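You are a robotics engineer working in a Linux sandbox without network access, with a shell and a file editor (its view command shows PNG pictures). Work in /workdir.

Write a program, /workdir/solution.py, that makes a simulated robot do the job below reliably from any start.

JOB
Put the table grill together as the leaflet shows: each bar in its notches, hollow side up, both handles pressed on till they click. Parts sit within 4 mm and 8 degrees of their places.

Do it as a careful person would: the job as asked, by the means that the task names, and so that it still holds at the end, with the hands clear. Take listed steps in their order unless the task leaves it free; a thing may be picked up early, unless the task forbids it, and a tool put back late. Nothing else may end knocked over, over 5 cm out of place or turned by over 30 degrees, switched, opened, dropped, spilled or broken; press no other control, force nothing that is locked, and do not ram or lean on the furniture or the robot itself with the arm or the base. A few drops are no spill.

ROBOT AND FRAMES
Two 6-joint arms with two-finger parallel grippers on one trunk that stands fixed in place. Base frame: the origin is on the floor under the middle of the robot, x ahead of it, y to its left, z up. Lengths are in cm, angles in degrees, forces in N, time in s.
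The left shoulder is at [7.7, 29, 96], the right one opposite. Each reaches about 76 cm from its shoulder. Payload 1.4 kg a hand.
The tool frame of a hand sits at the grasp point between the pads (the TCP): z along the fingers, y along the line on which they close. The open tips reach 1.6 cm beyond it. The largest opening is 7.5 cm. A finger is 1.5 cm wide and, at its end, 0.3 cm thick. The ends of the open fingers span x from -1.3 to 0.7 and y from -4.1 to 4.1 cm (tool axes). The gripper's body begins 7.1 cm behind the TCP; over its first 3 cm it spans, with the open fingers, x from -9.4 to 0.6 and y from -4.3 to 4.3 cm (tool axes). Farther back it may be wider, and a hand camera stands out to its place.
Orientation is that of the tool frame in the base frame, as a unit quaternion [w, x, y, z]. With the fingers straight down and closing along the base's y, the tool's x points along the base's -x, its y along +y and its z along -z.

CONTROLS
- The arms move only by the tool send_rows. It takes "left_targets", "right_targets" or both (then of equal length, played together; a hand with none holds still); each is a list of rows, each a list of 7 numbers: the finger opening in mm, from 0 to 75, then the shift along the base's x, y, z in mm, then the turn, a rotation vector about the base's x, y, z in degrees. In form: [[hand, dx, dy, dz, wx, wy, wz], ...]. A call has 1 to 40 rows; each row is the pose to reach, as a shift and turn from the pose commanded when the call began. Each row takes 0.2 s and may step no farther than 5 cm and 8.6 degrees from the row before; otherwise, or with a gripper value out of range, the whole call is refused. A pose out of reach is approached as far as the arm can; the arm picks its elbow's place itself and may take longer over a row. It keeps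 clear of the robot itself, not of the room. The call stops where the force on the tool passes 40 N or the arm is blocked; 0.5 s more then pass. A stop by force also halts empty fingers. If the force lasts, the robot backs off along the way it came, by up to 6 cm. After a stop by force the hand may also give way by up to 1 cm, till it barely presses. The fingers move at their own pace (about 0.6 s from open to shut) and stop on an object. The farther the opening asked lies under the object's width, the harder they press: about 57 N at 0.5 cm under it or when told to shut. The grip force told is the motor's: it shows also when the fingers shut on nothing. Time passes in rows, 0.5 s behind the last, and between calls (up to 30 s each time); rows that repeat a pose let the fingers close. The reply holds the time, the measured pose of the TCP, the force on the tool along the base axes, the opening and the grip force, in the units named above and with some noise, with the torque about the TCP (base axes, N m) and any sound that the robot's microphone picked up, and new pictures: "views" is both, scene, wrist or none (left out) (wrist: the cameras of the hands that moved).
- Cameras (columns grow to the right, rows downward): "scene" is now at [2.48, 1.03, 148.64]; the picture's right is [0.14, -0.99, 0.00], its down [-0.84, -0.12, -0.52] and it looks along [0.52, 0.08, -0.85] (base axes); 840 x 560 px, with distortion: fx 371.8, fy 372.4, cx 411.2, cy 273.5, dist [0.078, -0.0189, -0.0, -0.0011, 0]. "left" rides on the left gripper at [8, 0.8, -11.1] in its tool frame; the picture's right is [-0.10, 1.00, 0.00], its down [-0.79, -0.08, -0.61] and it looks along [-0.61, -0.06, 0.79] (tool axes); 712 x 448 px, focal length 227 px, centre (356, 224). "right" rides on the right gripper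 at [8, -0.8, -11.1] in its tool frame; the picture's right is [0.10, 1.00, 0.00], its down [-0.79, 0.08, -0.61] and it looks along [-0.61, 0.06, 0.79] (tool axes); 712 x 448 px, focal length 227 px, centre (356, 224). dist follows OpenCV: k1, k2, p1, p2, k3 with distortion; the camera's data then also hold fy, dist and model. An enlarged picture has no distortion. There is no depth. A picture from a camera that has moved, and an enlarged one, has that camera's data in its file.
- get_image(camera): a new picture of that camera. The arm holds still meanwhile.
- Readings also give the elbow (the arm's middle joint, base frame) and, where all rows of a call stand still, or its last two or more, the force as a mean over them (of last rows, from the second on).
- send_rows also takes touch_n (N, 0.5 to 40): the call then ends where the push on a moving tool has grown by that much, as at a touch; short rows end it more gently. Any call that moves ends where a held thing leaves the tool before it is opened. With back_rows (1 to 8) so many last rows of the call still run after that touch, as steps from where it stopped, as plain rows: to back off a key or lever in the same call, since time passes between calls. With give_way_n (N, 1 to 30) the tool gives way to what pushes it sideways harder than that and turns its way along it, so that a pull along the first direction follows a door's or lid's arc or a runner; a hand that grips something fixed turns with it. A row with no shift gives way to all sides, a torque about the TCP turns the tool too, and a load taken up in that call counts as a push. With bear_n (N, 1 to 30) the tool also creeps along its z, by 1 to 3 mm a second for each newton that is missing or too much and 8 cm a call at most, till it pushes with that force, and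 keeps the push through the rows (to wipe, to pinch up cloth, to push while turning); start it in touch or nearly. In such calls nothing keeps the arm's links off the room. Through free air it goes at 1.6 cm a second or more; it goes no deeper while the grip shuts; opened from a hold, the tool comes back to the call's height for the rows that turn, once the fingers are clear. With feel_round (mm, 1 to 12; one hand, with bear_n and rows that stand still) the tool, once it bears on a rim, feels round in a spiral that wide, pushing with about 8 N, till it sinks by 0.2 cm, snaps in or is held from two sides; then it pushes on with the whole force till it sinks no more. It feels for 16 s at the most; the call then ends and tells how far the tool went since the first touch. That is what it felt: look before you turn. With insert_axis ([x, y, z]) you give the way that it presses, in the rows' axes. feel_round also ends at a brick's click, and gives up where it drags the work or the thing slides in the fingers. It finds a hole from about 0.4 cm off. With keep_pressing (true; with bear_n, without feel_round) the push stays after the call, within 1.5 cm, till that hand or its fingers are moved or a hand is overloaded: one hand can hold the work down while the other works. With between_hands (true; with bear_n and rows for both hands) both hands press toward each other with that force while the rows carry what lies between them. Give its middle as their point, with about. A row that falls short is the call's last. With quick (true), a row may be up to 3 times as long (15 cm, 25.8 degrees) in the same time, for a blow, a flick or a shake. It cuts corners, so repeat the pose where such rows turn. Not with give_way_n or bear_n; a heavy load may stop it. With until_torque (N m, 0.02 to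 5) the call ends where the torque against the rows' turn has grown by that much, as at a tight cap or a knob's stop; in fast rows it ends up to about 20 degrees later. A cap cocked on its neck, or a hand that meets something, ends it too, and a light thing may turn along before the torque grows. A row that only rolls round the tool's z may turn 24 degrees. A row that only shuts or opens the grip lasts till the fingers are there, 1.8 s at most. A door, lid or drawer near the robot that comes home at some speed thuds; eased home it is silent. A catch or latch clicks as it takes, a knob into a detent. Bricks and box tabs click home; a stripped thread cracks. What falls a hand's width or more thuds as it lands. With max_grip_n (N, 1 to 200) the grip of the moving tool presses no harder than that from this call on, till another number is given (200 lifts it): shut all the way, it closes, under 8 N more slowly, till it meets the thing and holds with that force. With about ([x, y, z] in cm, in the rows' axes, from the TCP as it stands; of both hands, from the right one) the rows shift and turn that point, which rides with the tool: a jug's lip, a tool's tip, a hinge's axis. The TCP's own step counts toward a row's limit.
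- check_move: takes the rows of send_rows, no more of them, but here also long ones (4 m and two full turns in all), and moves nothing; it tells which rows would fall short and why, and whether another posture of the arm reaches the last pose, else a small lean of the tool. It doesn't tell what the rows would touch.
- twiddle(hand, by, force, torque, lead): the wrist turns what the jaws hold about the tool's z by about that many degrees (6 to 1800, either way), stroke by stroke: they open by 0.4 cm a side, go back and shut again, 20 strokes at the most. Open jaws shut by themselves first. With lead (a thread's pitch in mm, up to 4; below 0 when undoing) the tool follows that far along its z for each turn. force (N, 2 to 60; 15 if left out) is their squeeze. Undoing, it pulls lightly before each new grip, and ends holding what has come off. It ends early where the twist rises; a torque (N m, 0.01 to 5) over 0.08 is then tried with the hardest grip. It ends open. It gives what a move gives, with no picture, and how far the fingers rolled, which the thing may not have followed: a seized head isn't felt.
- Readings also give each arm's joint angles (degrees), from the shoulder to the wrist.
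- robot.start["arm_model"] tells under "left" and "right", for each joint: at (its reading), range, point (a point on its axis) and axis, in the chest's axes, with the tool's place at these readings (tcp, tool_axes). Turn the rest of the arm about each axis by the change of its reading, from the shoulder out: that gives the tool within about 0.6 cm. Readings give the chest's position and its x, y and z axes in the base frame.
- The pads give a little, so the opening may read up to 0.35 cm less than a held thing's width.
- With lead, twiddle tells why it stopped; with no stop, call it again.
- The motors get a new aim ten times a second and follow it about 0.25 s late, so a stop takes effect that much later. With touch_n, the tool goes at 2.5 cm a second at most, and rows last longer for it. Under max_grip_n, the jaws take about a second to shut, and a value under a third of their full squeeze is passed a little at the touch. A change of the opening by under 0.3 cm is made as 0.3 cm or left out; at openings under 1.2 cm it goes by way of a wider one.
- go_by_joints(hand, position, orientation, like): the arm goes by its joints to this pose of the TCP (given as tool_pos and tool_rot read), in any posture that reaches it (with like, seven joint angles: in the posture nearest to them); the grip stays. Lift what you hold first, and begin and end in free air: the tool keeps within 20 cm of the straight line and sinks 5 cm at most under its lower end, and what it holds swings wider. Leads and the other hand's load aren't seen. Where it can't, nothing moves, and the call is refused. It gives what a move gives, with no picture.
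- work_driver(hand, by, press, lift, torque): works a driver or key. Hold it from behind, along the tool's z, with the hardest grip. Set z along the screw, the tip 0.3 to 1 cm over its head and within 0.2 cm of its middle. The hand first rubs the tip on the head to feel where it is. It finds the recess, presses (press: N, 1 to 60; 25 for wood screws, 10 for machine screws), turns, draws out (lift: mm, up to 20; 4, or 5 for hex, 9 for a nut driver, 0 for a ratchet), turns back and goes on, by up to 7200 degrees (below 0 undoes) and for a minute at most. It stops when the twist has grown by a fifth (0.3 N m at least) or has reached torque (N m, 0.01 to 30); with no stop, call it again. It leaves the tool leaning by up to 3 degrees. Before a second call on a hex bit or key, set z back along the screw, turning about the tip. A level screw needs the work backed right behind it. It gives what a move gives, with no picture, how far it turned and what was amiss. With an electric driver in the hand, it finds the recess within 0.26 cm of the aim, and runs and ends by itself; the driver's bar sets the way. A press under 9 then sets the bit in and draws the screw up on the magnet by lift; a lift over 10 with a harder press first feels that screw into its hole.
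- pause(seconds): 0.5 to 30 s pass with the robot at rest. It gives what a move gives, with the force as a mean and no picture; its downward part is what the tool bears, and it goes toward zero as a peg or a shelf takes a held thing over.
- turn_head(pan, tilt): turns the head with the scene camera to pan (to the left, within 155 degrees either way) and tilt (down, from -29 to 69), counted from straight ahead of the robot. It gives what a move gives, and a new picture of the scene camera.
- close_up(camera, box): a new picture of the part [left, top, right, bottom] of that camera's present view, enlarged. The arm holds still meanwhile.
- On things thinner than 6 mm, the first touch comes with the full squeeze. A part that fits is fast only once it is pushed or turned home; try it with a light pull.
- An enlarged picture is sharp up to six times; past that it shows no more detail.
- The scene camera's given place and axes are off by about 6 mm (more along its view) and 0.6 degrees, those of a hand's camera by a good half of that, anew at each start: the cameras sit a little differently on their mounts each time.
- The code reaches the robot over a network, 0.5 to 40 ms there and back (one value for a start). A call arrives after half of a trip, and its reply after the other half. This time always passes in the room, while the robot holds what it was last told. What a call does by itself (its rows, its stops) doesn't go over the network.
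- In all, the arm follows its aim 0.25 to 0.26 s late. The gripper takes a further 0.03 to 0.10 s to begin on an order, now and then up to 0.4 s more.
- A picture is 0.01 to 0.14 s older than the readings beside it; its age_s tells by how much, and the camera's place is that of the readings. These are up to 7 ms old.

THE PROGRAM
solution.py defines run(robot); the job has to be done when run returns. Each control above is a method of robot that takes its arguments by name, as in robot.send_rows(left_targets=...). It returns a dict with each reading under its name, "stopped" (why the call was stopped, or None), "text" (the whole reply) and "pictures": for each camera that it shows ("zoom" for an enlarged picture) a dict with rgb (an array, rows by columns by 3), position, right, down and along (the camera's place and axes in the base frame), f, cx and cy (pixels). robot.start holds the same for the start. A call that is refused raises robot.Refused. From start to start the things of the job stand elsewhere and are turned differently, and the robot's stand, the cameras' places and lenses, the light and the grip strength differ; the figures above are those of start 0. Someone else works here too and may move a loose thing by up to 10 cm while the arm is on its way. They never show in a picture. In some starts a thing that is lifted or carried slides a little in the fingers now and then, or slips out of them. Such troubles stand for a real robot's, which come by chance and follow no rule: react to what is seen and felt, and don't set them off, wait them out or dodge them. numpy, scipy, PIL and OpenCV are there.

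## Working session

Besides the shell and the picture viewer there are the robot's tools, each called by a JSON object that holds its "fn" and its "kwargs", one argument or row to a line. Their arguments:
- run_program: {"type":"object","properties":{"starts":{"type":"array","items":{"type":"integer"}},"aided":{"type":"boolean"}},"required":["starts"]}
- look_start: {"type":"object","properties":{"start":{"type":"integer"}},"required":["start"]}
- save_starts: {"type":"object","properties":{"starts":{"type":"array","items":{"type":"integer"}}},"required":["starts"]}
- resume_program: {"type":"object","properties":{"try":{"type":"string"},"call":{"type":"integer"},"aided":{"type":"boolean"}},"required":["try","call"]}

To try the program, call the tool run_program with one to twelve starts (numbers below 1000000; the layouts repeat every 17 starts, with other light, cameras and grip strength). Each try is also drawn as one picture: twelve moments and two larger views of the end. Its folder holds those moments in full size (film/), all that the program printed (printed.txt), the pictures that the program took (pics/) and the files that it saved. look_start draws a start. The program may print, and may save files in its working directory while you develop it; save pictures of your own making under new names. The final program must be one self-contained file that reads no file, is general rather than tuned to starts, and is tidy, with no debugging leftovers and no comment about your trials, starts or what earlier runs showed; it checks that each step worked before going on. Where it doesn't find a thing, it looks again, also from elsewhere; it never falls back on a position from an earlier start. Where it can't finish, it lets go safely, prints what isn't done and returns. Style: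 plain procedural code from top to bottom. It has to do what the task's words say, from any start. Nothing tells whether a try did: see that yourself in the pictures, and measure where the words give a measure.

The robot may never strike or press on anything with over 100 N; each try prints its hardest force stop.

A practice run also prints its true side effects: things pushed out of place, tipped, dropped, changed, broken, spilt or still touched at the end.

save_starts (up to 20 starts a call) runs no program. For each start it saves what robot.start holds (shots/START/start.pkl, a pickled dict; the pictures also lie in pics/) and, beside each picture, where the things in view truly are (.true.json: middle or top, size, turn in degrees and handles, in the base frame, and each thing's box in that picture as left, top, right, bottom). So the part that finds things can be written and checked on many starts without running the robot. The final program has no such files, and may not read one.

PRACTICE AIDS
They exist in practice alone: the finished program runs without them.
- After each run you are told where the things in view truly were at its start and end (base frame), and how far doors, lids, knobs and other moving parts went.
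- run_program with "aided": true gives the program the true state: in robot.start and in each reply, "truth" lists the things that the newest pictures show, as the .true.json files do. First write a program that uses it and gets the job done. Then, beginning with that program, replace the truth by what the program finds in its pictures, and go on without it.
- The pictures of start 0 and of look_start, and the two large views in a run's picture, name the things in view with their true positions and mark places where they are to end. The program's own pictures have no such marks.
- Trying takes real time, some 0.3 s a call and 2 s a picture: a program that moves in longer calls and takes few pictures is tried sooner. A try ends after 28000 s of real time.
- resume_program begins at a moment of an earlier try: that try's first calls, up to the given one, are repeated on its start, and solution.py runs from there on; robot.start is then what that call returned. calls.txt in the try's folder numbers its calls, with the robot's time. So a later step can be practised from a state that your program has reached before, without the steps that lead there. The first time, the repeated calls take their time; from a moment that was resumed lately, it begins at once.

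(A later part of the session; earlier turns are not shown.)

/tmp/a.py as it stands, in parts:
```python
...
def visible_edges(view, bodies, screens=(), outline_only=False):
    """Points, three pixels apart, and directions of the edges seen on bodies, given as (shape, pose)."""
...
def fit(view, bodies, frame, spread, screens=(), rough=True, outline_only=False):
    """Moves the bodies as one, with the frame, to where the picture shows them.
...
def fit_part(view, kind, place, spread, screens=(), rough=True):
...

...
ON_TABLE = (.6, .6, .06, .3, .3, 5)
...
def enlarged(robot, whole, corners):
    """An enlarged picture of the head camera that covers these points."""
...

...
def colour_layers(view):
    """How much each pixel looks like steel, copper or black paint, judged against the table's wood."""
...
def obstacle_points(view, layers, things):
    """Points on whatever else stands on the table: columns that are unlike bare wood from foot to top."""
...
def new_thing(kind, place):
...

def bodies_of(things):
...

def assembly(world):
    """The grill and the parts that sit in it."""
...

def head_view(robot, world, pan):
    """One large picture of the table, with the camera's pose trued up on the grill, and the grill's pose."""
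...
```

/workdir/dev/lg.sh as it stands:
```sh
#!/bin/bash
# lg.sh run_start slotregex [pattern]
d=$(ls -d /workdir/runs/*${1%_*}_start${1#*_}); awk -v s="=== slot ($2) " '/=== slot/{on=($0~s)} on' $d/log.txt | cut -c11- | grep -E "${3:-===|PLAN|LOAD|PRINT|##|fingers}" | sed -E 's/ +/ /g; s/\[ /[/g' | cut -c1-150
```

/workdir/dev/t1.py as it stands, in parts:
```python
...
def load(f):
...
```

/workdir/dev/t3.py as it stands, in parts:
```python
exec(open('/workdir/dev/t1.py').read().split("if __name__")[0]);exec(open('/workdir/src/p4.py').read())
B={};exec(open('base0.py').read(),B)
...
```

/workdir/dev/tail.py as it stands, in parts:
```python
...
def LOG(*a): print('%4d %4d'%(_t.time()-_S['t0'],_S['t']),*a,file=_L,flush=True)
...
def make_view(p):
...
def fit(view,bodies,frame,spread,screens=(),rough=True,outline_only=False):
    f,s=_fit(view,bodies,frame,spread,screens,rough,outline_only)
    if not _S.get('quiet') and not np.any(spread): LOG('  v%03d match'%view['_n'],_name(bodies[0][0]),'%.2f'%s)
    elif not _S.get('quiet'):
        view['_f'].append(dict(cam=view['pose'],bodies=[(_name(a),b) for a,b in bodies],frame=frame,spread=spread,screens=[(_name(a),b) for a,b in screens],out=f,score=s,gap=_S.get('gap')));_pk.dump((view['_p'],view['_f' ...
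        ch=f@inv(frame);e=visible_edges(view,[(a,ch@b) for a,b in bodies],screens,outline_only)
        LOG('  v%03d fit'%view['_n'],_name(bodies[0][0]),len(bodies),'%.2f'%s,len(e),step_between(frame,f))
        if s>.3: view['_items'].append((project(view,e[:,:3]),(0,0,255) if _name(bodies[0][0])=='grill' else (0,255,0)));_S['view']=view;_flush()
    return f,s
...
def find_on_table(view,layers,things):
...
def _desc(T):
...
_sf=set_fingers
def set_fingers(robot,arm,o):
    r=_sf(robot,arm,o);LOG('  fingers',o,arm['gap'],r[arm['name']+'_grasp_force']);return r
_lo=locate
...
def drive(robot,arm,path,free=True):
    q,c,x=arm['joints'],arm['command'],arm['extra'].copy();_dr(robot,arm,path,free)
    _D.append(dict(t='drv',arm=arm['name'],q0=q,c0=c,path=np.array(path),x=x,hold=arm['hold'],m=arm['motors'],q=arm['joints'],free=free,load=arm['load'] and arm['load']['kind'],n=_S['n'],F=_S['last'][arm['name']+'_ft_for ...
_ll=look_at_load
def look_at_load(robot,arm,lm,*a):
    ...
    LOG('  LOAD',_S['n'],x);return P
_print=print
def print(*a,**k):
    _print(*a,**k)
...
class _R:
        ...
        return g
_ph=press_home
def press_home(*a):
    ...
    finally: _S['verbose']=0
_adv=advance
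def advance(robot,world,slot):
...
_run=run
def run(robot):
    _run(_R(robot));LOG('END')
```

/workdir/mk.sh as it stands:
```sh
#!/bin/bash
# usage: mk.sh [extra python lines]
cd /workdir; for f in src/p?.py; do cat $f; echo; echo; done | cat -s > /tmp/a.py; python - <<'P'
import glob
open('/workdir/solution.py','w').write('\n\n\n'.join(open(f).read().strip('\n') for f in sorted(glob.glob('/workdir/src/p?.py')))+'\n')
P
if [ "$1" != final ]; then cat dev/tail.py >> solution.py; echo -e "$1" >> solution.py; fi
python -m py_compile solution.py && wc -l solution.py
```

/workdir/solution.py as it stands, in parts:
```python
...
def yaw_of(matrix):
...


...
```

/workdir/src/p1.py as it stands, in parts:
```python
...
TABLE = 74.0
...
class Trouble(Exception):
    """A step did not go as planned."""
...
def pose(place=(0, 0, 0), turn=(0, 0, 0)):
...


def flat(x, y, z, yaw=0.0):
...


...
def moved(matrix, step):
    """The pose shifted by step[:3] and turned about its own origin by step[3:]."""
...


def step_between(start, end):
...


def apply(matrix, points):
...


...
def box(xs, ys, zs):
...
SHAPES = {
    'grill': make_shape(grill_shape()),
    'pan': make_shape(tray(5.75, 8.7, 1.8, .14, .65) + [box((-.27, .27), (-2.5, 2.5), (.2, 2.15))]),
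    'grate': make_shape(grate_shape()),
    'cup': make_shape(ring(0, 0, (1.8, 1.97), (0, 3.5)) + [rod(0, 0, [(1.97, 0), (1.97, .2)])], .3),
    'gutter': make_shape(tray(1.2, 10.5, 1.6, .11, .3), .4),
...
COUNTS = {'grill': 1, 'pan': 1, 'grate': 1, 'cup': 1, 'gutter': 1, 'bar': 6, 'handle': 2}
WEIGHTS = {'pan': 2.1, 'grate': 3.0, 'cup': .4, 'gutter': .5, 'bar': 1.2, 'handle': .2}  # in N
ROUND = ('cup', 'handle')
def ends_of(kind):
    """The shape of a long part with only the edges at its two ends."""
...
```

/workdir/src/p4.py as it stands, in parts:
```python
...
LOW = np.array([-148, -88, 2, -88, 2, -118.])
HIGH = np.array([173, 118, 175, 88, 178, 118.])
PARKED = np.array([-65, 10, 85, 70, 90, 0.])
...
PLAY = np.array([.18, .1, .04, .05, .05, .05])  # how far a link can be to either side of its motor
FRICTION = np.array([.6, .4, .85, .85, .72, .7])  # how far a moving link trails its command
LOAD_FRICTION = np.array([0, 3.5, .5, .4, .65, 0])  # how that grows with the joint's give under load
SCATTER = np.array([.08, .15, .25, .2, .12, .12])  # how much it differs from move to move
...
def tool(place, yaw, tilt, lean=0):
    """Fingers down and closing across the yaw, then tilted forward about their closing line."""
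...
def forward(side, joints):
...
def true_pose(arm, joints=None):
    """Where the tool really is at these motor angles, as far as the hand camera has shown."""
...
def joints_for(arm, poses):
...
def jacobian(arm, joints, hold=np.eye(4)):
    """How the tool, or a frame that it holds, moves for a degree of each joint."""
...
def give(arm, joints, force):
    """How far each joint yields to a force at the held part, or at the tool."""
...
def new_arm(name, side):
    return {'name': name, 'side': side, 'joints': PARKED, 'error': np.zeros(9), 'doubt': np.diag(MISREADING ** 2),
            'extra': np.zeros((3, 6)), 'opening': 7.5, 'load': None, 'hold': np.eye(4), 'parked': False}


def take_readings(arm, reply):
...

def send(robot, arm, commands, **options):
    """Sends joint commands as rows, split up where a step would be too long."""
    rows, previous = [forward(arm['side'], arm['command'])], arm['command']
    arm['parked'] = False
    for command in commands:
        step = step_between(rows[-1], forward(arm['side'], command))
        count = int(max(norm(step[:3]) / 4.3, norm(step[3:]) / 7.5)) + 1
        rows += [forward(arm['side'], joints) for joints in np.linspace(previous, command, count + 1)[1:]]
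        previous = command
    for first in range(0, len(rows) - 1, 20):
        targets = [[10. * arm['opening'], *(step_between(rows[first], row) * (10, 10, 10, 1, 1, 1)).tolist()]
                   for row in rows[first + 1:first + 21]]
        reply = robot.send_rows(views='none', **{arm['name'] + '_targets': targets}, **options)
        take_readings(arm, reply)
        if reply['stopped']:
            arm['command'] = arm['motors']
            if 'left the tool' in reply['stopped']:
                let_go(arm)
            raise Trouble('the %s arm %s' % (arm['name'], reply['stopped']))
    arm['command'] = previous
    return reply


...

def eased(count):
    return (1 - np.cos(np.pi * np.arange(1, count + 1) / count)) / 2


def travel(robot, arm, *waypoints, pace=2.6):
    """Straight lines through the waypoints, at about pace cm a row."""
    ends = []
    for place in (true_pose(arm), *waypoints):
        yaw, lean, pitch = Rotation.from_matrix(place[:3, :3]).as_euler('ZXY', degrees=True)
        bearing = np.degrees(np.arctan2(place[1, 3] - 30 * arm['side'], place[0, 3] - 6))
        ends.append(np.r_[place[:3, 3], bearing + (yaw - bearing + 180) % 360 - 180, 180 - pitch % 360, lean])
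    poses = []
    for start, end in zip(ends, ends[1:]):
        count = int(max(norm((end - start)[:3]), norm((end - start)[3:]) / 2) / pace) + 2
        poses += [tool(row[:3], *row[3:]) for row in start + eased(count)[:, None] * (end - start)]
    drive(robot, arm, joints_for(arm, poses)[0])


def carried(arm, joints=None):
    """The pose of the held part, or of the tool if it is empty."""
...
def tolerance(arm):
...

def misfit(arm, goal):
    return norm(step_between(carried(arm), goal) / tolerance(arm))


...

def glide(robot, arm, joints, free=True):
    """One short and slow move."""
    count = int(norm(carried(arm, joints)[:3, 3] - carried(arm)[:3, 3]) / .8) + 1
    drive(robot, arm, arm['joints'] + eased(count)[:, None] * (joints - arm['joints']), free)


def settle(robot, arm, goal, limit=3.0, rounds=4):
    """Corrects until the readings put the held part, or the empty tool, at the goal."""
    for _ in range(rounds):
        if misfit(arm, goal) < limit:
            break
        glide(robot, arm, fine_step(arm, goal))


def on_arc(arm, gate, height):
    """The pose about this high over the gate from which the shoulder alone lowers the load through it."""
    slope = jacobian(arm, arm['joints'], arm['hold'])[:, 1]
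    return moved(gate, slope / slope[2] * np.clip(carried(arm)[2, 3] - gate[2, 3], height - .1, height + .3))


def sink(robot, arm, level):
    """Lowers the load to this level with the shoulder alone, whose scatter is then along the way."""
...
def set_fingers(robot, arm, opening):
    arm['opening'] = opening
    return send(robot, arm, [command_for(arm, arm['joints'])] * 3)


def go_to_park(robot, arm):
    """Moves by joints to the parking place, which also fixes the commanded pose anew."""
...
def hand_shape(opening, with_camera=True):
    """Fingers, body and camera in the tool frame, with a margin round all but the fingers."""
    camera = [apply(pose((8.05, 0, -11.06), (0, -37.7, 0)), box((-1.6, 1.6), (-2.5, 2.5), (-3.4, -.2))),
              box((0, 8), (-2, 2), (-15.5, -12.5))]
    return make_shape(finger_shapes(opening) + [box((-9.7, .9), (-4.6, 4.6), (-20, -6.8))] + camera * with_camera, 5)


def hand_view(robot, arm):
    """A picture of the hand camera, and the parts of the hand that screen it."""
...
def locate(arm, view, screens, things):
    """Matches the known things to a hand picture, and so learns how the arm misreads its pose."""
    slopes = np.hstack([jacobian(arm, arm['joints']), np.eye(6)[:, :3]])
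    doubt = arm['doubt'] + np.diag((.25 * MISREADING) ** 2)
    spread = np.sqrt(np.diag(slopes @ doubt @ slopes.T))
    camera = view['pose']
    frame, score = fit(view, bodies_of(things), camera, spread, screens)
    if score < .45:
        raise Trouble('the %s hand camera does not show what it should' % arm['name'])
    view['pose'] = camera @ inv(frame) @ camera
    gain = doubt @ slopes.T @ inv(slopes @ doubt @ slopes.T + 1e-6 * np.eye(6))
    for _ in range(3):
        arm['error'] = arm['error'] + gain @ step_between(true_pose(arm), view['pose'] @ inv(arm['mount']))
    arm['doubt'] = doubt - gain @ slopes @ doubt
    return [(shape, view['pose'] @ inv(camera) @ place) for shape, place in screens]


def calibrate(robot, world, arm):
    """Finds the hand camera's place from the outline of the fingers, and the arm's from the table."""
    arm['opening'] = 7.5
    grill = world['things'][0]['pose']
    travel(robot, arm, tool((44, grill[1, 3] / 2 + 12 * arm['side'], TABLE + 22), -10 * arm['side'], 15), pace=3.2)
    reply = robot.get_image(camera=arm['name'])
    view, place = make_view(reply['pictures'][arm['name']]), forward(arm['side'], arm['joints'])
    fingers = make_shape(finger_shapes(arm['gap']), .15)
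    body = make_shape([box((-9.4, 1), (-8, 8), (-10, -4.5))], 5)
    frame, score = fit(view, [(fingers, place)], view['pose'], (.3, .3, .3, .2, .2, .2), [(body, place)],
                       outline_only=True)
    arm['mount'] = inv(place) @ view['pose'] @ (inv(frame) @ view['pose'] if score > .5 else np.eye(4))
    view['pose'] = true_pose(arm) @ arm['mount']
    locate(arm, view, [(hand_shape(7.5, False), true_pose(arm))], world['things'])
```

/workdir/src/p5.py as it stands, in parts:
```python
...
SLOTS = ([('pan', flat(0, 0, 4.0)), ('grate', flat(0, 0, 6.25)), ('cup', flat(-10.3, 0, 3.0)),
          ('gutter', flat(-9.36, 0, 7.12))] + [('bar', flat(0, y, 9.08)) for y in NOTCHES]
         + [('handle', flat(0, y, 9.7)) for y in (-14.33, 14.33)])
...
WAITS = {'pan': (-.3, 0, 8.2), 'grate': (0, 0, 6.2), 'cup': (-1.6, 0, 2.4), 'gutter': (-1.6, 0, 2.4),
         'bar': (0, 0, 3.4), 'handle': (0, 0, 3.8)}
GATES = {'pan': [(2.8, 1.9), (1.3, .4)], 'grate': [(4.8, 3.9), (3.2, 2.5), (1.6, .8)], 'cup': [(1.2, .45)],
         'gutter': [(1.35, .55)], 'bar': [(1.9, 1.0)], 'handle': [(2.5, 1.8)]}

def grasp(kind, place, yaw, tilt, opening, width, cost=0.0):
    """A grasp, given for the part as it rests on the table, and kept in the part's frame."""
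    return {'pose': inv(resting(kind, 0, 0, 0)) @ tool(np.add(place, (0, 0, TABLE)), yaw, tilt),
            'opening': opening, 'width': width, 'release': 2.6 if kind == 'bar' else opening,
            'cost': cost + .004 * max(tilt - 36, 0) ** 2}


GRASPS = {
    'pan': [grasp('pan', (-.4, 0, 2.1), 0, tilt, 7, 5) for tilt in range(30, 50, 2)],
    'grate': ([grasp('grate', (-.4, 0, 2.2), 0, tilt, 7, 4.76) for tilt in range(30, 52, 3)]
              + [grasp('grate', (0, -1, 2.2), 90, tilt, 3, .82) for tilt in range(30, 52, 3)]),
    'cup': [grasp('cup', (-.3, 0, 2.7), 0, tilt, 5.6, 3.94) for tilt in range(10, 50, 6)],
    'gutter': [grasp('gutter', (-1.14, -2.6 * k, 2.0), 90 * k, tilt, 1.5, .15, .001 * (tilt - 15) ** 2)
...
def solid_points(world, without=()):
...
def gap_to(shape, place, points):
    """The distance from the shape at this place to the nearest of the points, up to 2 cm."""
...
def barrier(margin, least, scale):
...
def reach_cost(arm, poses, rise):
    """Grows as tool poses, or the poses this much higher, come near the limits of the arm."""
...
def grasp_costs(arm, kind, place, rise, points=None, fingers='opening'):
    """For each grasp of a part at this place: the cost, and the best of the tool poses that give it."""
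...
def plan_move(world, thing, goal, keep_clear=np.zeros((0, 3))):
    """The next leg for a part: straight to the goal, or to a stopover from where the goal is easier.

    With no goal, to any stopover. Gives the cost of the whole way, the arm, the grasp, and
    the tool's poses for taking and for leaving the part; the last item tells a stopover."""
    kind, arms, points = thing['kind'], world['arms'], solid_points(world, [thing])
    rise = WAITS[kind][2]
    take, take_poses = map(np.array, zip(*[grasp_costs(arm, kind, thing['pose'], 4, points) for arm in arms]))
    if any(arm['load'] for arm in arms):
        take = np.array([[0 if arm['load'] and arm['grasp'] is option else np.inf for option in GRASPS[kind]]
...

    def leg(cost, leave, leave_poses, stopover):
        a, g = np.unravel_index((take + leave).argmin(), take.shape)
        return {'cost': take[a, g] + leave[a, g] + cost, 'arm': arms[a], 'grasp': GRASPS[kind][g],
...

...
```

```bash
cd /workdir; cp -r src src_old1; python - <<'E'
import re
def sub(f,a,b):
    s=open(f).read();assert s.count(a)==1,(f,a,s.count(a));open(f,'w').write(s.replace(a,b))
def between(f,a,b,new):
    s=open(f).read();i=s.index(a);j=s.index(b,i) if b else len(s);open(f,'w').write(s[:i]+new+s[j:])
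sub('src/p1.py',"'grate': 3.0,","'grate': 5.0,")
f='src/p4.py'
between(f,'def send(','def eased(','''def rows_between(side, start, end):
    """Joint commands that lead from start to end in steps which a row can take."""
    step = step_between(forward(side, start), forward(side, end))
    if norm(step[:3]) < 4.8 and norm(step[3:]) < 6.3:
        return [end]
    return rows_between(side, start, (start + end) / 2) + rows_between(side, (start + end) / 2, end)


def send(robot, arm, commands):
    """Sends joint commands as rows, and notices stops, clicks and a lost load."""
    name, side = arm['name'], arm['side']
    rows = [row for pair in zip([arm['command'], *commands], commands) for row in rows_between(side, *pair)]
    arm['parked'] = False
    while rows:
        batch, rows, origin = rows[:20], rows[20:], forward(side, arm['command'])
        steps = [step_between(origin, forward(side, row)) * (10, 10, 10, 1, 1, 1) for row in batch]
        reply = robot.send_rows(views='none', **{name + '_targets': [[10. * arm['opening'], *step.tolist()] for step in steps]})
        take_readings(arm, reply)
        arm['command'] = arm['motors'] if reply['stopped'] else batch[-1]
        arm['clicked'] |= 'snap' in reply['text'] or 'click' in reply['text']
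        if arm['load'] and ('left the tool' in reply['text'] or arm['gap'] < arm['grasp']['width'] - .7):
            raise Trouble('the %s slipped out of the fingers' % let_go(arm)['kind'])
        if reply['stopped']:
            raise Trouble('the %s arm %s' % (name, reply['stopped']))


def let_go(arm):
    """Notes that the hand no longer holds its part, and gives that part."""
    thing = arm['load']
    thing['pose'] = carried(arm)
    arm.update(load=None, hold=np.eye(4))
    return thing


def weight_of(arm):
    return WEIGHTS[arm['load']['kind']] if arm['load'] else 0


def command_for(arm, joints, heading=np.zeros(6, int)):
    """The command that bears the load at these angles, and overcomes the friction along the heading."""
    soft = give(arm, joints, (0, 0, -1))
    lead = heading * (FRICTION + LOAD_FRICTION * abs(soft)) + arm['extra'][heading, range(6)]
    return joints - (weight_of(arm) + .3) * soft + lead


def drive(robot, arm, path, free=True):
    """Follows joint angles and then rests; a move through free air teaches how far to lead each joint."""
    path = np.clip([arm['joints'], *path], LOW, HIGH)
    commands, heading = [], np.zeros(6, int)
    for index, joints in enumerate(path):
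        change = path[min(index + 2, len(path) - 1)] - joints
        heading = np.where(abs(change) > .01, np.sign(change), heading).astype(int)
        commands.append(command_for(arm, joints, heading))
    send(robot, arm, commands + [commands[-1]] + [command_for(arm, path[-1])] * free)
    arm['joints'] = np.clip(path[max(len(path) - 4, 0)], arm['motors'] - PLAY, arm['motors'] + PLAY)
    if free:
        short = np.clip(path[-1] - arm['joints'], -.8, .8) * abs(heading)
        arm['extra'][heading, range(6)] = np.clip(arm['extra'][heading, range(6)] + .5 * short, -1.2, 1.2)


def push_down(robot, arm, force):
    """Leads the joints just so far that the hand pushes straight down with this force, then eases off."""
    idle, newton = command_for(arm, arm['joints']), give(arm, arm['joints'], (0, 0, -1))
    forces = np.linspace(0, weight_of(arm) + force, int(force / 3) + 4)[1:]
    forces = [*forces, forces[-1], forces[-1], *np.maximum(forces[::-1], weight_of(arm)), weight_of(arm)]
    send(robot, arm, [idle + push * newton for push in forces])


''')
sub(f,"'load': None, 'hold': np.eye(4), 'parked': False}","'load': None, 'hold': np.eye(4), 'parked': False,\n            'clicked': False}")
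sub(f,"count = int(max(norm((end - start)[:3]), norm((end - start)[3:]) / 2) / pace) + 2","count = int(max(norm((end - start)[:3]) / 2.8, norm((end - start)[3:]) / 4)) + 2")
sub(f,'''def travel(robot, arm, *waypoints, pace=2.6):
    """Straight lines through the waypoints, at about pace cm a row."""''','''def travel(robot, arm, *waypoints):
    """Straight lines through the waypoints."""''')
sub(f,", 15), pace=3.2)",", 15))")
between(f,'def misfit(','def glide(','''def misfit(arm, goal, joints=None):
    return norm(step_between(carried(arm, joints), goal) / tolerance(arm))


def fine_step(arm, goal):
    """Joint angles for a nearby goal. On the last bit, only joints that gain more than they scatter take part."""
    slopes = jacobian(arm, arm['joints'], arm['hold']) / tolerance(arm)[:, None]
    miss = step_between(carried(arm), goal) / tolerance(arm)
    sizes, choices = norm(slopes, axis=0), []
    scatter = SCATTER * sizes * (1 if norm(goal[:3, 3] - carried(arm)[:3, 3]) < .8 else .4)
    for used in map(np.array, list(itertools.product((0, 1), repeat=6))[1:]):
        gain = np.linalg.solve((slopes * used).T @ (slopes * used) + np.diag((.025 * sizes) ** 2), (slopes * used).T)
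        choices.append((miss @ (miss - slopes @ gain @ miss) + used @ scatter ** 2, gain))
    gain = min(choices, key=lambda item: item[0])[1]
    joints = arm['joints'] + gain @ miss
    return joints + gain @ (step_between(carried(arm, joints), goal) / tolerance(arm))


''')
between(f,'def settle(','def on_arc(','''def settle(robot, arm, goal, limit=3.0, rounds=4):
    """Corrects the held part, or the empty tool, towards the goal; tells whether there is no more to gain."""
    for _ in range(rounds):
        joints = fine_step(arm, goal)
        if misfit(arm, goal) ** 2 - misfit(arm, goal, joints) ** 2 < limit ** 2:
            return True
        glide(robot, arm, joints)
    return False


''')
sub(f,"    return send(robot, arm, [command_for(arm, arm['joints'])] * 3)","    send(robot, arm, [command_for(arm, arm['joints'])] * 3)")
sub(f,"+ camera * with_camera, 5)","+ camera * with_camera, 2)")
sub(f,'''    slopes = np.hstack([jacobian(arm, arm['joints']), np.eye(6)[:, :3]])
''','''    if len(visible_edges(view, bodies_of(things), screens)) < 100:
        return screens
    slopes = np.hstack([jacobian(arm, arm['joints']), np.eye(6)[:, :3]])
''')
sub(f,"    arm['mount'] = inv(place) @ view['pose'] @ (inv(frame) @ view['pose'] if score > .5 else np.eye(4))\n    view['pose'] = true_pose(arm) @ arm['mount']",
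      "    arm['mount'] = inv(place) @ view['pose'] @ (inv(frame) @ view['pose'] if score > .5 else np.eye(4))\n    view['pose'] = true_pose(arm) @ arm['mount']")
f='src/p5.py'
between(f,"GATES = ","def grasp(","""GATES = {'pan': [(2.8, 1.9), (1.2, .4)], 'grate': [(4.9, 4.0), (1.3, .4)], 'cup': [(1.2, .45)],
         'gutter': [(1.35, .55)], 'bar': [(1.9, 1.0)], 'handle': [(2.5, 1.8)]}
FINGERTIP = pose((.62, 0, 1.42))


""")
between(f,"    if any(arm['load'] for arm in arms):","\n    def leg(","")
s=open(f).read()+'''

def lies_loose(thing):
    return thing['kind'] != 'grill' and thing['slot'] is None


def pulls(arm, thing, points):
    """Ways to get at a part: where it lies, or for a flat one, after a pull with the fingertips towards the robot.

    Each has its cost, the tool's poses during the pull, and the bodies that need room."""
    kind, place = thing['kind'], thing['pose']
    bearing = np.degrees(np.arctan2(place[1, 3] - 30 * arm['side'], place[0, 3] - 6))
    ways = itertools.product((0, -20, 20), range(4, 17, 2)) if kind in ('pan', 'grate') else []
    for swing, distance in [(0, 0), *ways]:
        back = -flat(0, 0, 0, bearing + swing)[:3, 0]
        shifts = np.linspace(0, distance, distance // 2 + 1)[:, None] * back
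        costs, poses = grasp_costs(arm, kind, moved(place, shifts[-1]), 4, points)
        cost, path = 2 * costs.min() + .1 * distance + .02 * abs(swing), []
        room = [(hand_shape(GRASPS[kind][costs.argmin()]['opening']), poses[costs.argmin()])]
        if distance and cost < 20:
            inset = (SHAPES[kind]['points'].max(0) / (abs(back @ place[:3, :3]) + 1e-9))[:2].min() - 3
            starts = np.array([tool(place[:3, 3] + inset * back, bearing + swing, tilt) @ inv(FINGERTIP)
                               for tilt in range(20, 46, 5)])
            efforts = reach_cost(arm, starts, 4) + np.arange(len(starts)) / 5
            path = [moved(starts[efforts.argmin()], shift) for shift in shifts]
            room += [(hand_shape(0), step) for step in path] + [(SHAPES[kind], moved(place, shift)) for shift in shifts[1:]]
            cost += efforts.min() + barrier(min(gap_to(shape, step, points) for shape, step in room[1:]), .4, 1)
        yield {'cost': cost, 'arm': arm, 'path': path, 'room': room}


def plan_access(world, thing):
    """The best way to get at a part that is hard to take, with the loose parts that must give way first."""
    others = [other for other in world['things'] if lies_loose(other) and other is not thing]
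    points = solid_points(world, [thing, *others])
    ways = [way for arm in world['arms'] for way in pulls(arm, thing, points) if way['cost'] < 40]
    for way in ways:
        way['blockers'] = [other for other in others if any(
            gap_to(shape, place, apply(other['pose'], SHAPES[other['kind']]['points'])) < .7 for shape, place in way['room'])]
    return min(ways, key=lambda way: way['cost'] + 3 * len(way['blockers']), default=None)
'''
open(f,'w').write(s)
E
cat > src/p6.py <<'E'
# ---------------------------------------------------------------- taking and placing

IN_HAND = (.4, .4, .4, 3, 3, 3)


def raised(place, height):
    return moved(place, (0, 0, height))


def resting_things(world):
    return [thing for thing in world['things'] if not any(thing is arm['load'] for arm in world['arms'])]


def cruising(world, arm, place):
    """The tool pose, raised until the hand and its load pass over everything."""
    points = np.vstack(hand_shape(7.5)['solids'])
    if arm['load']:
        points = np.vstack([points, apply(arm['hold'], SHAPES[arm['load']['kind']]['points'])])
    top = max(apply(place, shape['points'])[:, 2].max() for shape, place in bodies_of(resting_things(world)))
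    return raised(place, max(top + 3 - apply(place, points)[:, 2].min(), 0))


def approach(robot, world, arm, goal):
    """Up, across and down to the goal."""
    travel(robot, arm, cruising(world, arm, true_pose(arm)), cruising(world, arm, goal), goal)


def park(robot, world, arm):
    if not arm['parked']:
        travel(robot, arm, cruising(world, arm, true_pose(arm)), true_pose(arm, PARKED))
        go_to_park(robot, arm)


def match(view, shape, place, screens):
    """The share of a shape's edges that the picture shows right at this place."""
    return fit(view, [(shape, place)], place, np.zeros(6), screens, rough=False)[1]


def is_there(view, kind, place, screens):
    """Whether the picture shows the part at this place; a long one has to end where it should."""
    if kind in ('bar', 'gutter') and len(visible_edges(view, [(ends_of(kind), place)], screens)) >= 20:
        if match(view, ends_of(kind), place, screens) < .35:
            return False
    return match(view, SHAPES[kind], place, screens) > .5


def look_at_part(robot, world, arm, thing):
    """Finds a resting part again with the hand camera."""
    view, screens = hand_view(robot, arm)
    screens = locate(arm, view, screens, world['things'])
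    screens += bodies_of([other for other in world['things'] if other is not thing])
    place = fit_part(view, thing['kind'], thing['pose'], ON_TABLE, screens)[0]
    if not is_there(view, thing['kind'], place, screens):
        raise Trouble('the %s is no longer where it was' % thing['kind'])
    thing['pose'] = place


def look_at_load(robot, arm, landmarks, margin=.05):
    """Finds the hand among the landmarks, and whether the part has slid in it."""
    kind, shape = arm['load']['kind'], SHAPES[arm['load']['kind']]
    view, screens = hand_view(robot, arm)
    *hand, (_, expected) = locate(arm, view, screens + [(shape, carried(arm))], landmarks)
    screens = hand + bodies_of(landmarks)
    seen, whole = (len(visible_edges(view, [(shape, expected)], these)) for these in (screens, hand))
    if seen > .7 * whole:
        place, score = fit_part(view, kind, expected, IN_HAND, screens)
        if score > max(.5, match(view, shape, expected, screens) + margin):
            arm['hold'] = arm['hold'] @ inv(expected) @ place


def come_near(robot, world, arm, thing, goal, opening):
    """Brings the empty hand over the goal, a little back so that its camera sees the part well."""
    if 'mount' not in arm:
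        calibrate(robot, world, arm)
    arm['opening'] = opening
    approach(robot, world, arm, moved(goal, np.r_[2 * goal[:2, 0] / norm(goal[:2, 0]), 5]))
    look_at_part(robot, world, arm, thing)


def pick(robot, world, thing, leg):
    arm, option = leg['arm'], leg['grasp']
    thing['pose'] = leg['take'] @ inv(option['pose'])
    come_near(robot, world, arm, thing, leg['take'], option['opening'])
    settle(robot, arm, raised(thing['pose'] @ option['pose'], 2.2), 6, 2)
    look_at_part(robot, world, arm, thing)
    goal = thing['pose'] @ option['pose']
    settle(robot, arm, raised(goal, 2.2), 3.5)
    settle(robot, arm, goal, 4, 3)
    set_fingers(robot, arm, 0)
    if abs(arm['gap'] - option['width']) > .5:
        set_fingers(robot, arm, option['opening'])
        raise Trouble('the fingers missed the %s' % thing['kind'])
    arm.update(load=thing, grasp=option, hold=inv(true_pose(arm)) @ thing['pose'], clicked=False)
    arm['hold'][1, 3] = inv(option['pose'])[1, 3]
    settle(robot, arm, raised(carried(arm), 2.5), 10, 2)
    look_at_load(robot, arm, resting_things(world), 0)


def pull_nearer(robot, world, thing, way):
    """Sets the shut fingertips on a flat part and draws it towards the robot."""
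    arm, path = way['arm'], way['path']
    come_near(robot, world, arm, thing, path[0], 0)
    settle(robot, arm, raised(path[0], 1 if thing['kind'] == 'grate' else 2.4), 5, 3)
    glide(robot, arm, joints_for(arm, path[0])[0], free=False)
    back = (path[-1] - path[0])[:3, 3] / norm((path[-1] - path[0])[:3, 3])
    joints = joints_for(arm, [moved(path[0], share * (path[-1] - path[0])[:3, 3]) for share in eased(14)])[0]
    arm['hold'] = FINGERTIP
    commands = [command_for(arm, row) + give(arm, row, 4 * back * share - (0, 0, 4))
                for row, share in zip([joints[0], *joints, joints[-1]], np.minimum(np.arange(16) / 4, 1))]
    arm['hold'] = np.eye(4)
    send(robot, arm, commands)
    send(robot, arm, [command_for(arm, arm['joints'])] * 2)
    settle(robot, arm, raised(true_pose(arm), 3), rounds=1)


def release(robot, arm, rise):
    opening = arm['grasp']['release']
    let_go(arm)
    set_fingers(robot, arm, opening)
    settle(robot, arm, raised(true_pose(arm), rise), rounds=1)


def lay_down(robot, world, arm, goal):
    """Lays the held part on the table or on the grill's rim."""
    approach(robot, world, arm, raised(goal, 2.5) @ inv(arm['hold']))
    settle(robot, arm, raised(goal, .7), 6, 3)
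    sink(robot, arm, goal[2, 3] - .3)
    push_down(robot, arm, 1)
    arm['load']['pose'], thing = goal, arm['load']
    release(robot, arm, 2.5)
    thing['pose'] = goal


def line_up(robot, arm, gate, height):
    """Corrects the load until it stands ready to sink through the gate; tells whether it had to move."""
    for count in range(7):
        if settle(robot, arm, on_arc(arm, gate, height), 1.8, 1):
            break
    return count > 0


def lower(robot, arm, goal, landmarks):
    """Lets the load down through its gates; tells whether it got to the bottom."""
    kind = arm['load']['kind']
    for index, (height, narrow) in enumerate(GATES[kind]):
        line_up(robot, arm, raised(goal, narrow), height - narrow)
        if index == 0:
            look_at_load(robot, arm, landmarks)
            line_up(robot, arm, raised(goal, narrow), height - narrow)
        level = goal[2, 3] + (narrow - .7 if index + 1 < len(GATES[kind]) else -.2)
        sink(robot, arm, level)
        if carried(arm)[2, 3] > goal[2, 3] + narrow + .8:
            return False
    push_down(robot, arm, 1.5)
    return carried(arm)[2, 3] - goal[2, 3] < {'handle': 1.2, 'grate': .8}.get(kind, .5)


def press_home(robot, arm):
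    """Pushes the held part down, harder each time, until it clicks."""
    for force in (17, 23, 29, 34):
        try:
            push_down(robot, arm, force)
        except Trouble as trouble:
            print(trouble)
        if arm['clicked'] or not arm['load']:
            return


def sits_well(robot, arm, thing, goal, landmarks):
    """Whether the hand camera shows the part level and in the middle of its slot; notes where it is."""
    kind = thing['kind']
    view, screens = hand_view(robot, arm)
    screens = locate(arm, view, screens + [(SHAPES[kind], goal)], landmarks)[:-1] + bodies_of(landmarks)
    level, score = fit_part(view, kind, goal, (.2, .2, .04, .3, .3, 2), screens)
    anyhow, best = fit_part(view, kind, goal, (.5, .5, .5, 4, 4, 4), screens)
    good = score > max(.45, best - .08) and norm(level[:2, 3] - goal[:2, 3]) < .37
    thing['pose'] = level if good else anyhow
    return good


def put_in(robot, world, arm, goal):
    """Seats the held part at the goal and lets go; tells whether it then sits as it should."""
    thing, landmarks = arm['load'], assembly(world)
    kind = thing['kind']
    approach(robot, world, arm, moved(goal, landmarks[0]['pose'][:3, :3] @ WAITS[kind]) @ inv(arm['hold']))
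    look_at_load(robot, arm, landmarks)
    if kind in ('cup', 'gutter', 'pan'):
        settle(robot, arm, raised(goal, WAITS[kind][2]), 8, 2)
    if not any(lower(robot, arm, goal, landmarks) for _ in range(3)):
        raise Trouble('the %s does not go down into its place' % kind)
    if kind == 'handle':
        press_home(robot, arm)
    if arm['load']:
        release(robot, arm, WAITS[kind][2] + 1)
    if kind == 'handle':
        thing['pose'] = goal
        return arm['clicked']
    return sits_well(robot, arm, thing, goal, landmarks)


# ---------------------------------------------------------------- the job

def survey(robot, world, pan):
    """Finds everything anew, with both arms out of the way."""
    for arm in world['arms']:
        park(robot, world, arm)
    view, grill = head_view(robot, world, pan)
    layers = colour_layers(view)
    shift = grill @ inv(world['things'][0]['pose'])
    things = [thing for thing in world['things'] if thing['kind'] == 'grill' or thing['pose'][2, 3] > TABLE + 2.5]
    for thing in things:
        thing['pose'] = shift @ thing['pose']
    for thing in things[1:]:
        screens = bodies_of([other for other in things if other is not thing])
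        place, score = fit_part(view, thing['kind'], thing['pose'], (.5, .5, .1, 1, 1, 4), screens)
        if thing['slot'] is None:
            thing['pose'] = place
            things = [other for other in things if other is not thing or score > .5]
    find_on_table(view, layers, things)
    world.update(things=things, table=layers['table'], obstacles=obstacle_points(view, layers, things))


def face_handle(robot, world, thing):
    """Tells the dome of a lying handle from its bore, in a strongly enlarged picture."""
    view = make_view(enlarged(robot, world['head'], thing['pose'][:3, 3] + box((-6, 6), (-8, 8), (0,))))
    fits = [fit_part(view, 'handle', moved(thing['pose'], (0, 0, 0, 0, 0, turn)), (1.2, 1.2, .5, .5, .5, 5))
            for turn in (0, 180)]
    if fits[1][1] > fits[0][1]:
        thing['pose'] = moved(thing['pose'], (0, 0, 0, 0, 0, 180))


def move(robot, world, thing, leg, slot):
    """Takes a part to a stopover or into the slot; if that fails, it goes back where it lay."""
    arm, goal = leg['arm'], leg['leave'] @ inv(leg['grasp']['pose'])
    try:
        pick(robot, world, thing, leg)
        if leg['stopover']:
            lay_down(robot, world, arm, goal)
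        elif put_in(robot, world, arm, goal):
            thing['slot'] = slot
        else:
            raise Trouble('the %s does not sit as it should' % thing['kind'])
    finally:
        if arm['load']:
            lay_down(robot, world, arm, thing['pose'])


def advance(robot, world, slot):
    """Makes the next move that brings a part nearer to this slot."""
    kind, goal = SLOTS[slot][0], world['things'][0]['pose'] @ SLOTS[slot][1]
    loose = sorted((thing for thing in world['things'] if thing['kind'] == kind and lies_loose(thing)),
                   key=lambda thing: (thing['pose'][2, 3] < TABLE + 2.5, thing['pose'][1, 3]))
    if not loose:
        raise Trouble('no %s is to be seen' % kind)
    legs = []
    for thing in loose:
        if kind == 'handle' and thing['pose'][2, 3] < TABLE + 2:
            face_handle(robot, world, thing)
        legs.append((plan_move(world, thing, goal), thing))
        if legs[-1][0]['cost'] < 12:
            break
    leg, thing = min(legs, key=lambda item: item[0]['cost'])
    way = plan_access(world, thing) if leg['cost'] >= 12 else None
    if way and way['blockers']:
        room = np.vstack([apply(place, shape['points']) for shape, place in way['room']])
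        legs = [(plan_move(world, other, None, room), other) for other in way['blockers']]
        leg, thing = min(legs + [(leg, thing)], key=lambda item: item[0]['cost'])
    if way and way['path'] and thing['kind'] == kind:
        pull_nearer(robot, world, thing, way)
    elif np.isfinite(leg['cost']):
        move(robot, world, thing, leg, slot)
    else:
        raise Trouble('there is no way to take the %s' % kind)


def open_slots(world):
    filled = [thing['slot'] for thing in world['things']]
    return [slot for slot in STEPS if slot not in filled]


def run(robot):
    world = {'arms': [new_arm('left', 1), new_arm('right', -1)], 'things': [new_thing('grill', flat(58, 0, TABLE))]}
    for arm in world['arms']:
        go_to_park(robot, arm)
    tries, failures = np.zeros(len(SLOTS)), 0
    while True:
        try:
            survey(robot, world, (0, 10, -10)[failures % 3])
            if not open_slots(world) or tries.max() >= 10:
                break
            tries[open_slots(world)[0]] += 1
            advance(robot, world, open_slots(world)[0])
            failures = 0
        except (Trouble, robot.Refused) as trouble:
            print(trouble)
            failures += 1
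            if failures > 6:
                break
    for slot in open_slots(world):
        print('not done: the %s of step %d is not in its place' % (SLOTS[slot][0], slot + 1))
E
python - <<'E'
s=open('/workdir/src/p6.py').read().replace("    arm['load']['pose'], thing = goal, arm['load']\n","    thing = arm['load']\n");open('/workdir/src/p6.py','w').write(s)
E
cat > dev/t7.py <<'E'
import sys,glob,pickle,time,numpy as np
exec(''.join(open(f).read()+'\n' for f in sorted(glob.glob('/workdir/src/p[1-5].py'))))
np.set_printoptions(precision=1,suppress=True,linewidth=200)
def desc(T):
    y,l,p=Rotation.from_matrix(T[:3,:3]).as_euler('ZXY',degrees=True);return '(%.0f %.0f %d/%d)'%(*T[:2,3],round(y),round(180-p%360))
W=pickle.load(open('worlds.pkl','rb'))
for s in map(int,sys.argv[1:]):
    th,O,tb=W[s];w=dict(things=[dict(t) for t in th],obstacles=O,table=tb,arms=[new_arm('left',1),new_arm('right',-1)]);G=w['things'][0]['pose']
    p=[t for t in w['things'] if t['kind']=='pan'][0];p.update(pose=G@SLOTS[0][1],slot=0)
    t=[t for t in w['things'] if t['kind']=='grate'][0];print('layout',s)
    for k in range(6):
        t0=time.time();L=plan_move(w,t,G@SLOTS[1][1])
        if L['cost']<12: print('  take',L['arm']['name'],'%.1f'%L['cost'],desc(L['take']),desc(L['leave']),L['stopover']);break
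        way=plan_access(w,t);print('  leg %.1f way %.1f'%(L['cost'],way['cost']),[desc(x) for x in way['path'][::max(1,len(way['path'])-1)]],[(b['kind'],b['pose'][:2,3]) for b in way['blockers']],'%.1fs'%(time.time()-t0))
        if way['blockers']:
            room=np.vstack([apply(pl,sh['points']) for sh,pl in way['room']]);b=way['blockers'][0];L=plan_move(w,b,None,room);print('   move','%.1f'%L['cost'],desc(L['take']),desc(L['leave']),'%.1fs'%(time.time()-t0));b['pose']=L['leave']@inv(L['grasp']['pose'])
        else: t['pose']=moved(t['pose'],(way['path'][-1]-way['path'][0])[:3,3])
E
cd dev; python t7.py 2 4 5 6 10 13 14
```

```text
layout 2
  leg inf way 4.4 ['(72 -27 3/45)', '(60 -27 3/45)'] [('bar', array([ 54.2, -22.9]))] 0.3s
   move 0.3 (52 -23 13/30) (37 -29 80/30) 2.5s
  leg inf way 4.4 ['(72 -27 3/45)', '(60 -27 3/45)'] [] 0.3s
  take right 5.6 (65 -27 28/45) (60 -1 -1/45) True
layout 4
  leg 24.0 way 2.5 ['(67 -20 9/40)', '(61 -21 9/40)'] [] 0.6s
  take right 3.7 (68 -21 23/45) (57 6 23/45) True
layout 5
  leg inf way 5.5 ['(70 -34 19/45)', '(61 -37 19/45)'] [('bar', array([ 56.2, -38.9]))] 0.3s
   move 0.3 (55 -37 -69/30) (41 -15 0/30) 2.6s
  leg inf way 5.5 ['(70 -34 19/45)', '(61 -37 19/45)'] [] 0.3s
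  take right 5.4 (67 -34 -26/51) (63 -0 1/51) False
layout 6
  leg inf way 4.3 ['(71 -29 -21/45)', '(60 -24 -21/45)'] [('cup', array([ 60.7, -27.7])), ('bar', array([ 46.5, -24.4])), ('bar', array([ 47.7, -19.8]))] 0.3s
   move 0.2 (60 -28 5/34) (43 -6 50/34) 3.7s
  leg inf way 4.3 ['(71 -29 -21/45)', '(60 -24 -21/45)'] [('bar', array([ 46.5, -24.4])), ('bar', array([ 47.7, -19.8]))] 0.3sTraceback (most recent call last):
  File "/workdir/dev/t7.py", line 16, in <module>
    room=np.vstack([apply(pl,sh['points']) for sh,pl in way['room']]);b=way['blockers'][0];L=plan_move(w,b,None,room);print('   move','%.1f'%L['cost'],desc(L['take']),desc(L['leave']),'%.1fs'%(time.time()-t0));b['pose']=L['leave']@inv(L['grasp']['pose'])
                                                                                                                                                            ~^^^^^^^^
KeyError: 'take'
```

```bash
cd /workdir; python - <<'E'
def sub(f,a,b):
    s=open(f).read();assert s.count(a)==1,(f,a,s.count(a));open(f,'w').write(s.replace(a,b))
def between(f,a,b,new):
    s=open(f).read();i=s.index(a);j=s.index(b,i) if b else len(s);open(f,'w').write(s[:i]+new+s[j:])
between('src/p5.py',"            starts = np.array([tool(","        yield","""            tools = np.array([[tool(place[:3, 3] + inset * back + shift, bearing + swing, tilt) @ inv(FINGERTIP)
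                               for tilt in range(26, 48)] for shift in shifts])
            efforts = reach_cost(arm, tools, 4) + np.arange(22) / 15
            path = [row[effort.argmin()] for row, effort in zip(tools, efforts)]
            room += [(hand_shape(0), step) for step in path] + [(SHAPES[kind], moved(place, shift)) for shift in shifts[1:]]
            cost += efforts[0].min() + barrier(min(gap_to(shape, step, points) for shape, step in room[1:]), .4, 1)
""")
between('src/p6.py',"    back = (path[-1] - path[0])","    send(robot, arm, [command_for(arm, arm['joints'])] * 2)","""    pull = (path[-1] - path[0])[:3, 3] * (1, 1, 0)
    joints = joints_for(arm, path)[0]
    joints = [joints[0]] * 3 + [row for pair in zip(joints, joints[1:]) for row in np.linspace(*pair, 4)[1:]]
    forces = [4 * np.clip((index - 2) / 3, 0, 1) * pull / norm(pull) - (0, 0, min(index + 2, 4)) for index in range(len(joints))]
    send(robot, arm, [command_for(arm, row) + give(arm, row, force) for row, force in zip(joints, forces)])
""")
sub('dev/t7.py',"b=way['blockers'][0];L=plan_move(w,b,None,room);","LL=[(plan_move(w,b,None,room),b) for b in way['blockers']];L,b=min(LL,key=lambda x:x[0]['cost']);print([round(l['cost'],1) for l,_ in LL]);")
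sub('dev/t7.py',"(way['path'][-1]-way['path'][0])[:3,3]","((way['path'][-1]-way['path'][0])@FINGERTIP)[:3,3]")
E
cd dev; python t7.py 2 4 5 6 10 13 14
```

```text
layout 2
  leg inf way 3.8 ['(72 -27 3/47)', '(61 -27 3/26)'] [('bar', array([ 54.2, -22.9]))] 0.4s
[np.float64(0.2)]
   move 0.2 (52 -23 13/30) (39 -29 60/30) 2.6s
  leg inf way 3.8 ['(72 -27 3/47)', '(61 -27 3/26)'] [] 0.4s
  take right 5.6 (65 -27 28/45) (60 -1 -1/45) True
layout 4
  leg 24.0 way 2.6 ['(67 -20 9/38)', '(61 -21 9/26)'] [] 0.8s
  take right 3.7 (68 -21 23/45) (57 6 23/45) True
layout 5
  leg inf way 3.7 ['(72 -31 -1/47)', '(60 -31 -1/26)'] [('bar', array([ 56.2, -38.9]))] 0.4s
[np.float64(0.3)]
   move 0.3 (55 -37 -69/30) (41 -35 -40/30) 3.0s
  leg inf way 3.7 ['(72 -31 -1/47)', '(60 -31 -1/26)'] [] 0.4s
  take right 4.0 (65 -31 -26/39) (59 -6 31/39) True
layout 6
  leg inf way 4.9 ['(73 -31 -1/47)', '(63 -31 -1/28)'] [('cup', array([ 60.7, -27.7]))] 0.4s
[np.float64(0.2)]
   move 0.2 (60 -28 5/34) (43 -6 50/34) 3.8s
  leg inf way 4.9 ['(73 -31 -1/47)', '(63 -31 -1/28)'] [] 0.4s
  take right 1.3 (68 -31 28/48) (60 0 -3/48) False
layout 10
  leg inf way 3.2 ['(69 -32 -2/42)', '(64 -32 -2/29)'] [('bar', array([ 47.3, -29.2]))] 0.5s
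[np.float64(0.4)]
   move 0.4 (45 -29 0/10) (37 -32 80/10) 2.5s
  leg inf way 3.2 ['(69 -32 -2/42)', '(64 -32 -2/29)'] [] 0.4s
  take right 4.1 (70 -32 -6/45) (56 -7 -21/45) True
layout 13
  leg inf way 7.2 ['(73 -32 -2/47)', '(64 -32 -2/29)'] [('bar', array([ 54.4, -31.2]))] 0.4s
[np.float64(0.2)]
   move 0.2 (52 -31 1/30) (41 -35 -40/30) 2.4s
  leg inf way 7.2 ['(73 -32 -2/47)', '(64 -32 -2/29)'] [] 0.4s
  take right 1.6 (68 -32 -2/51) (63 -0 0/51) False
layout 14
  leg inf way 3.7 ['(70 -17 11/47)', '(59 -19 11/26)'] [('bar', array([ 56. , -15.3]))] 0.4s
[np.float64(0.3)]
   move 0.3 (54 -15 0/30) (37 -23 80/30) 2.8s
  leg inf way 3.7 ['(70 -17 11/47)', '(59 -19 11/26)'] [] 0.4s
  take right 3.5 (66 -17 -8/45) (56 5 20/45) True
```

```bash
cd /workdir; python - <<'E'
def sub(f,a,b):
    s=open(f).read();assert s.count(a)==1,(f,a,s.count(a));open(f,'w').write(s.replace(a,b))
def between(f,a,b,new):
    s=open(f).read();i=s.index(a);j=s.index(b,i) if b else len(s);open(f,'w').write(s[:i]+new+s[j:])
f='dev/tail.py'
sub(f,"r=_sf(robot,arm,o);LOG('  fingers',o,arm['gap'],r[arm['name']+'_grasp_force']);return r","_sf(robot,arm,o);LOG('  fingers',o,arm['gap'],_S['last'][arm['name']+'_grasp_force'])")
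between(f,"_ll=look_at_load","_print=print",'''def _cmp(k,P,grill):
    T=_S['truth']
    if T and any(t['name']=='table grill' for t in T):
        g=[t for t in T if t['name']=='table grill'][0];G=flat(*g['centre'][:2],TABLE,g['yaw']+90)@flat(2.45,0,0)
        c=apply(inv(grill)@P,np.array([0,0,{'pan':1.0,'grate':1.2,'cup':1.78,'gutter':.85,'bar':1.03,'handle':0}[k]]))
        u=min([(norm(apply(inv(G),np.array(t['centre']))-c),i) for i,t in enumerate(T) if t['name'].split()[-1]==k],default=None)
        if u: t=T[u[1]];return 'est %s est-true %s yaw %.0f/%.0f tilt %.0f/%.0f'%(c,c-apply(inv(G),np.array(t['centre'])),(yaw_of(inv(grill)@P)+45)%90-45,(t['yaw']-g['yaw']+45)%90-45,np.degrees(np.arccos(min(1,P[2,2]))),t['tilt'])
    return 'est %s tilt %.0f'%((inv(grill)@P)[:3,3],np.degrees(np.arccos(min(1,P[2,2]))))
_ll=look_at_load
def look_at_load(robot,arm,lm,*a):
    h=arm['hold'];_ll(robot,arm,lm,*a);LOG('  LOAD',_S['n'],_cmp(arm['load']['kind'],carried(arm),lm[0]['pose']),'slid %.1f %.0f'%(norm(step_between(h,arm['hold'])[:3]),norm(step_between(h,arm['hold'])[3:])))
_sw=sits_well
def sits_well(robot,arm,thing,goal,lm):
    r=_sw(robot,arm,thing,goal,lm);LOG('  SITS',r,_S['n'],thing['kind'],_cmp(thing['kind'],thing['pose'],lm[0]['pose']),'%.2f %.2f'%tuple(f['score'] for f in _S['view']['_f'][-2:]));return r
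_pd=push_down
def push_down(robot,arm,f):
    a=carried(arm)[:3,3];_pd(robot,arm,f);LOG('  PUSH',f,a,carried(arm)[:3,3]-a,'clicked'*arm['clicked'])
_pa=plan_access
def plan_access(w,t):
    y=_pa(w,t);LOG('ACCESS',*(('%.1f'%y['cost'],[_desc(x) for x in y['path'][::max(1,len(y['path'])-1)]],[(b['kind'],b['pose'][:2,3]) for b in y['blockers']]) if y else ()));return y
_fh=face_handle
def face_handle(robot,w,t):
    a=t['pose'];_fh(robot,w,t);LOG('  FACE',t['pose'][:2,3],'dome %.0f'%np.degrees(np.arctan2(t['pose'][1,2],t['pose'][0,2])),'flipped'*(a is not t['pose']),'%.2f %.2f'%tuple(f['score'] for f in _S['view']['_f'][-2:]))
_lg=let_go
def let_go(arm):
    t=_lg(arm);LOG('  LETGO',t['kind'],t['pose'][:3,3]);return t
''')
between(f,"_ph=press_home","_adv=advance","")
sub(f,"    _run(_R(robot));LOG('END')","""    try: _run(_R(robot))
    finally: _pk.dump(_D,open('D.pkl','wb'))
    LOG('END')""")
sub(f,";_pk.dump(_D,open('D.pkl','wb'))\n","\n")
sub(f,"        view['_f'].append(dict(","        _S['view']=view;view['_f'].append(dict(")
s=open('dev/lg.sh').read().replace('===|PLAN|LOAD|PRINT|##|fingers','===|PLAN|LOAD|PRINT|##|fingers|SITS|PUSH|ACCESS|FACE|LETGO');open('dev/lg.sh','w').write(s)
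E
./mk.sh "STEPS=range(12)"; python -m pyflakes solution.py 2>/dev/null | head
```

```text
1421 solution.py
```

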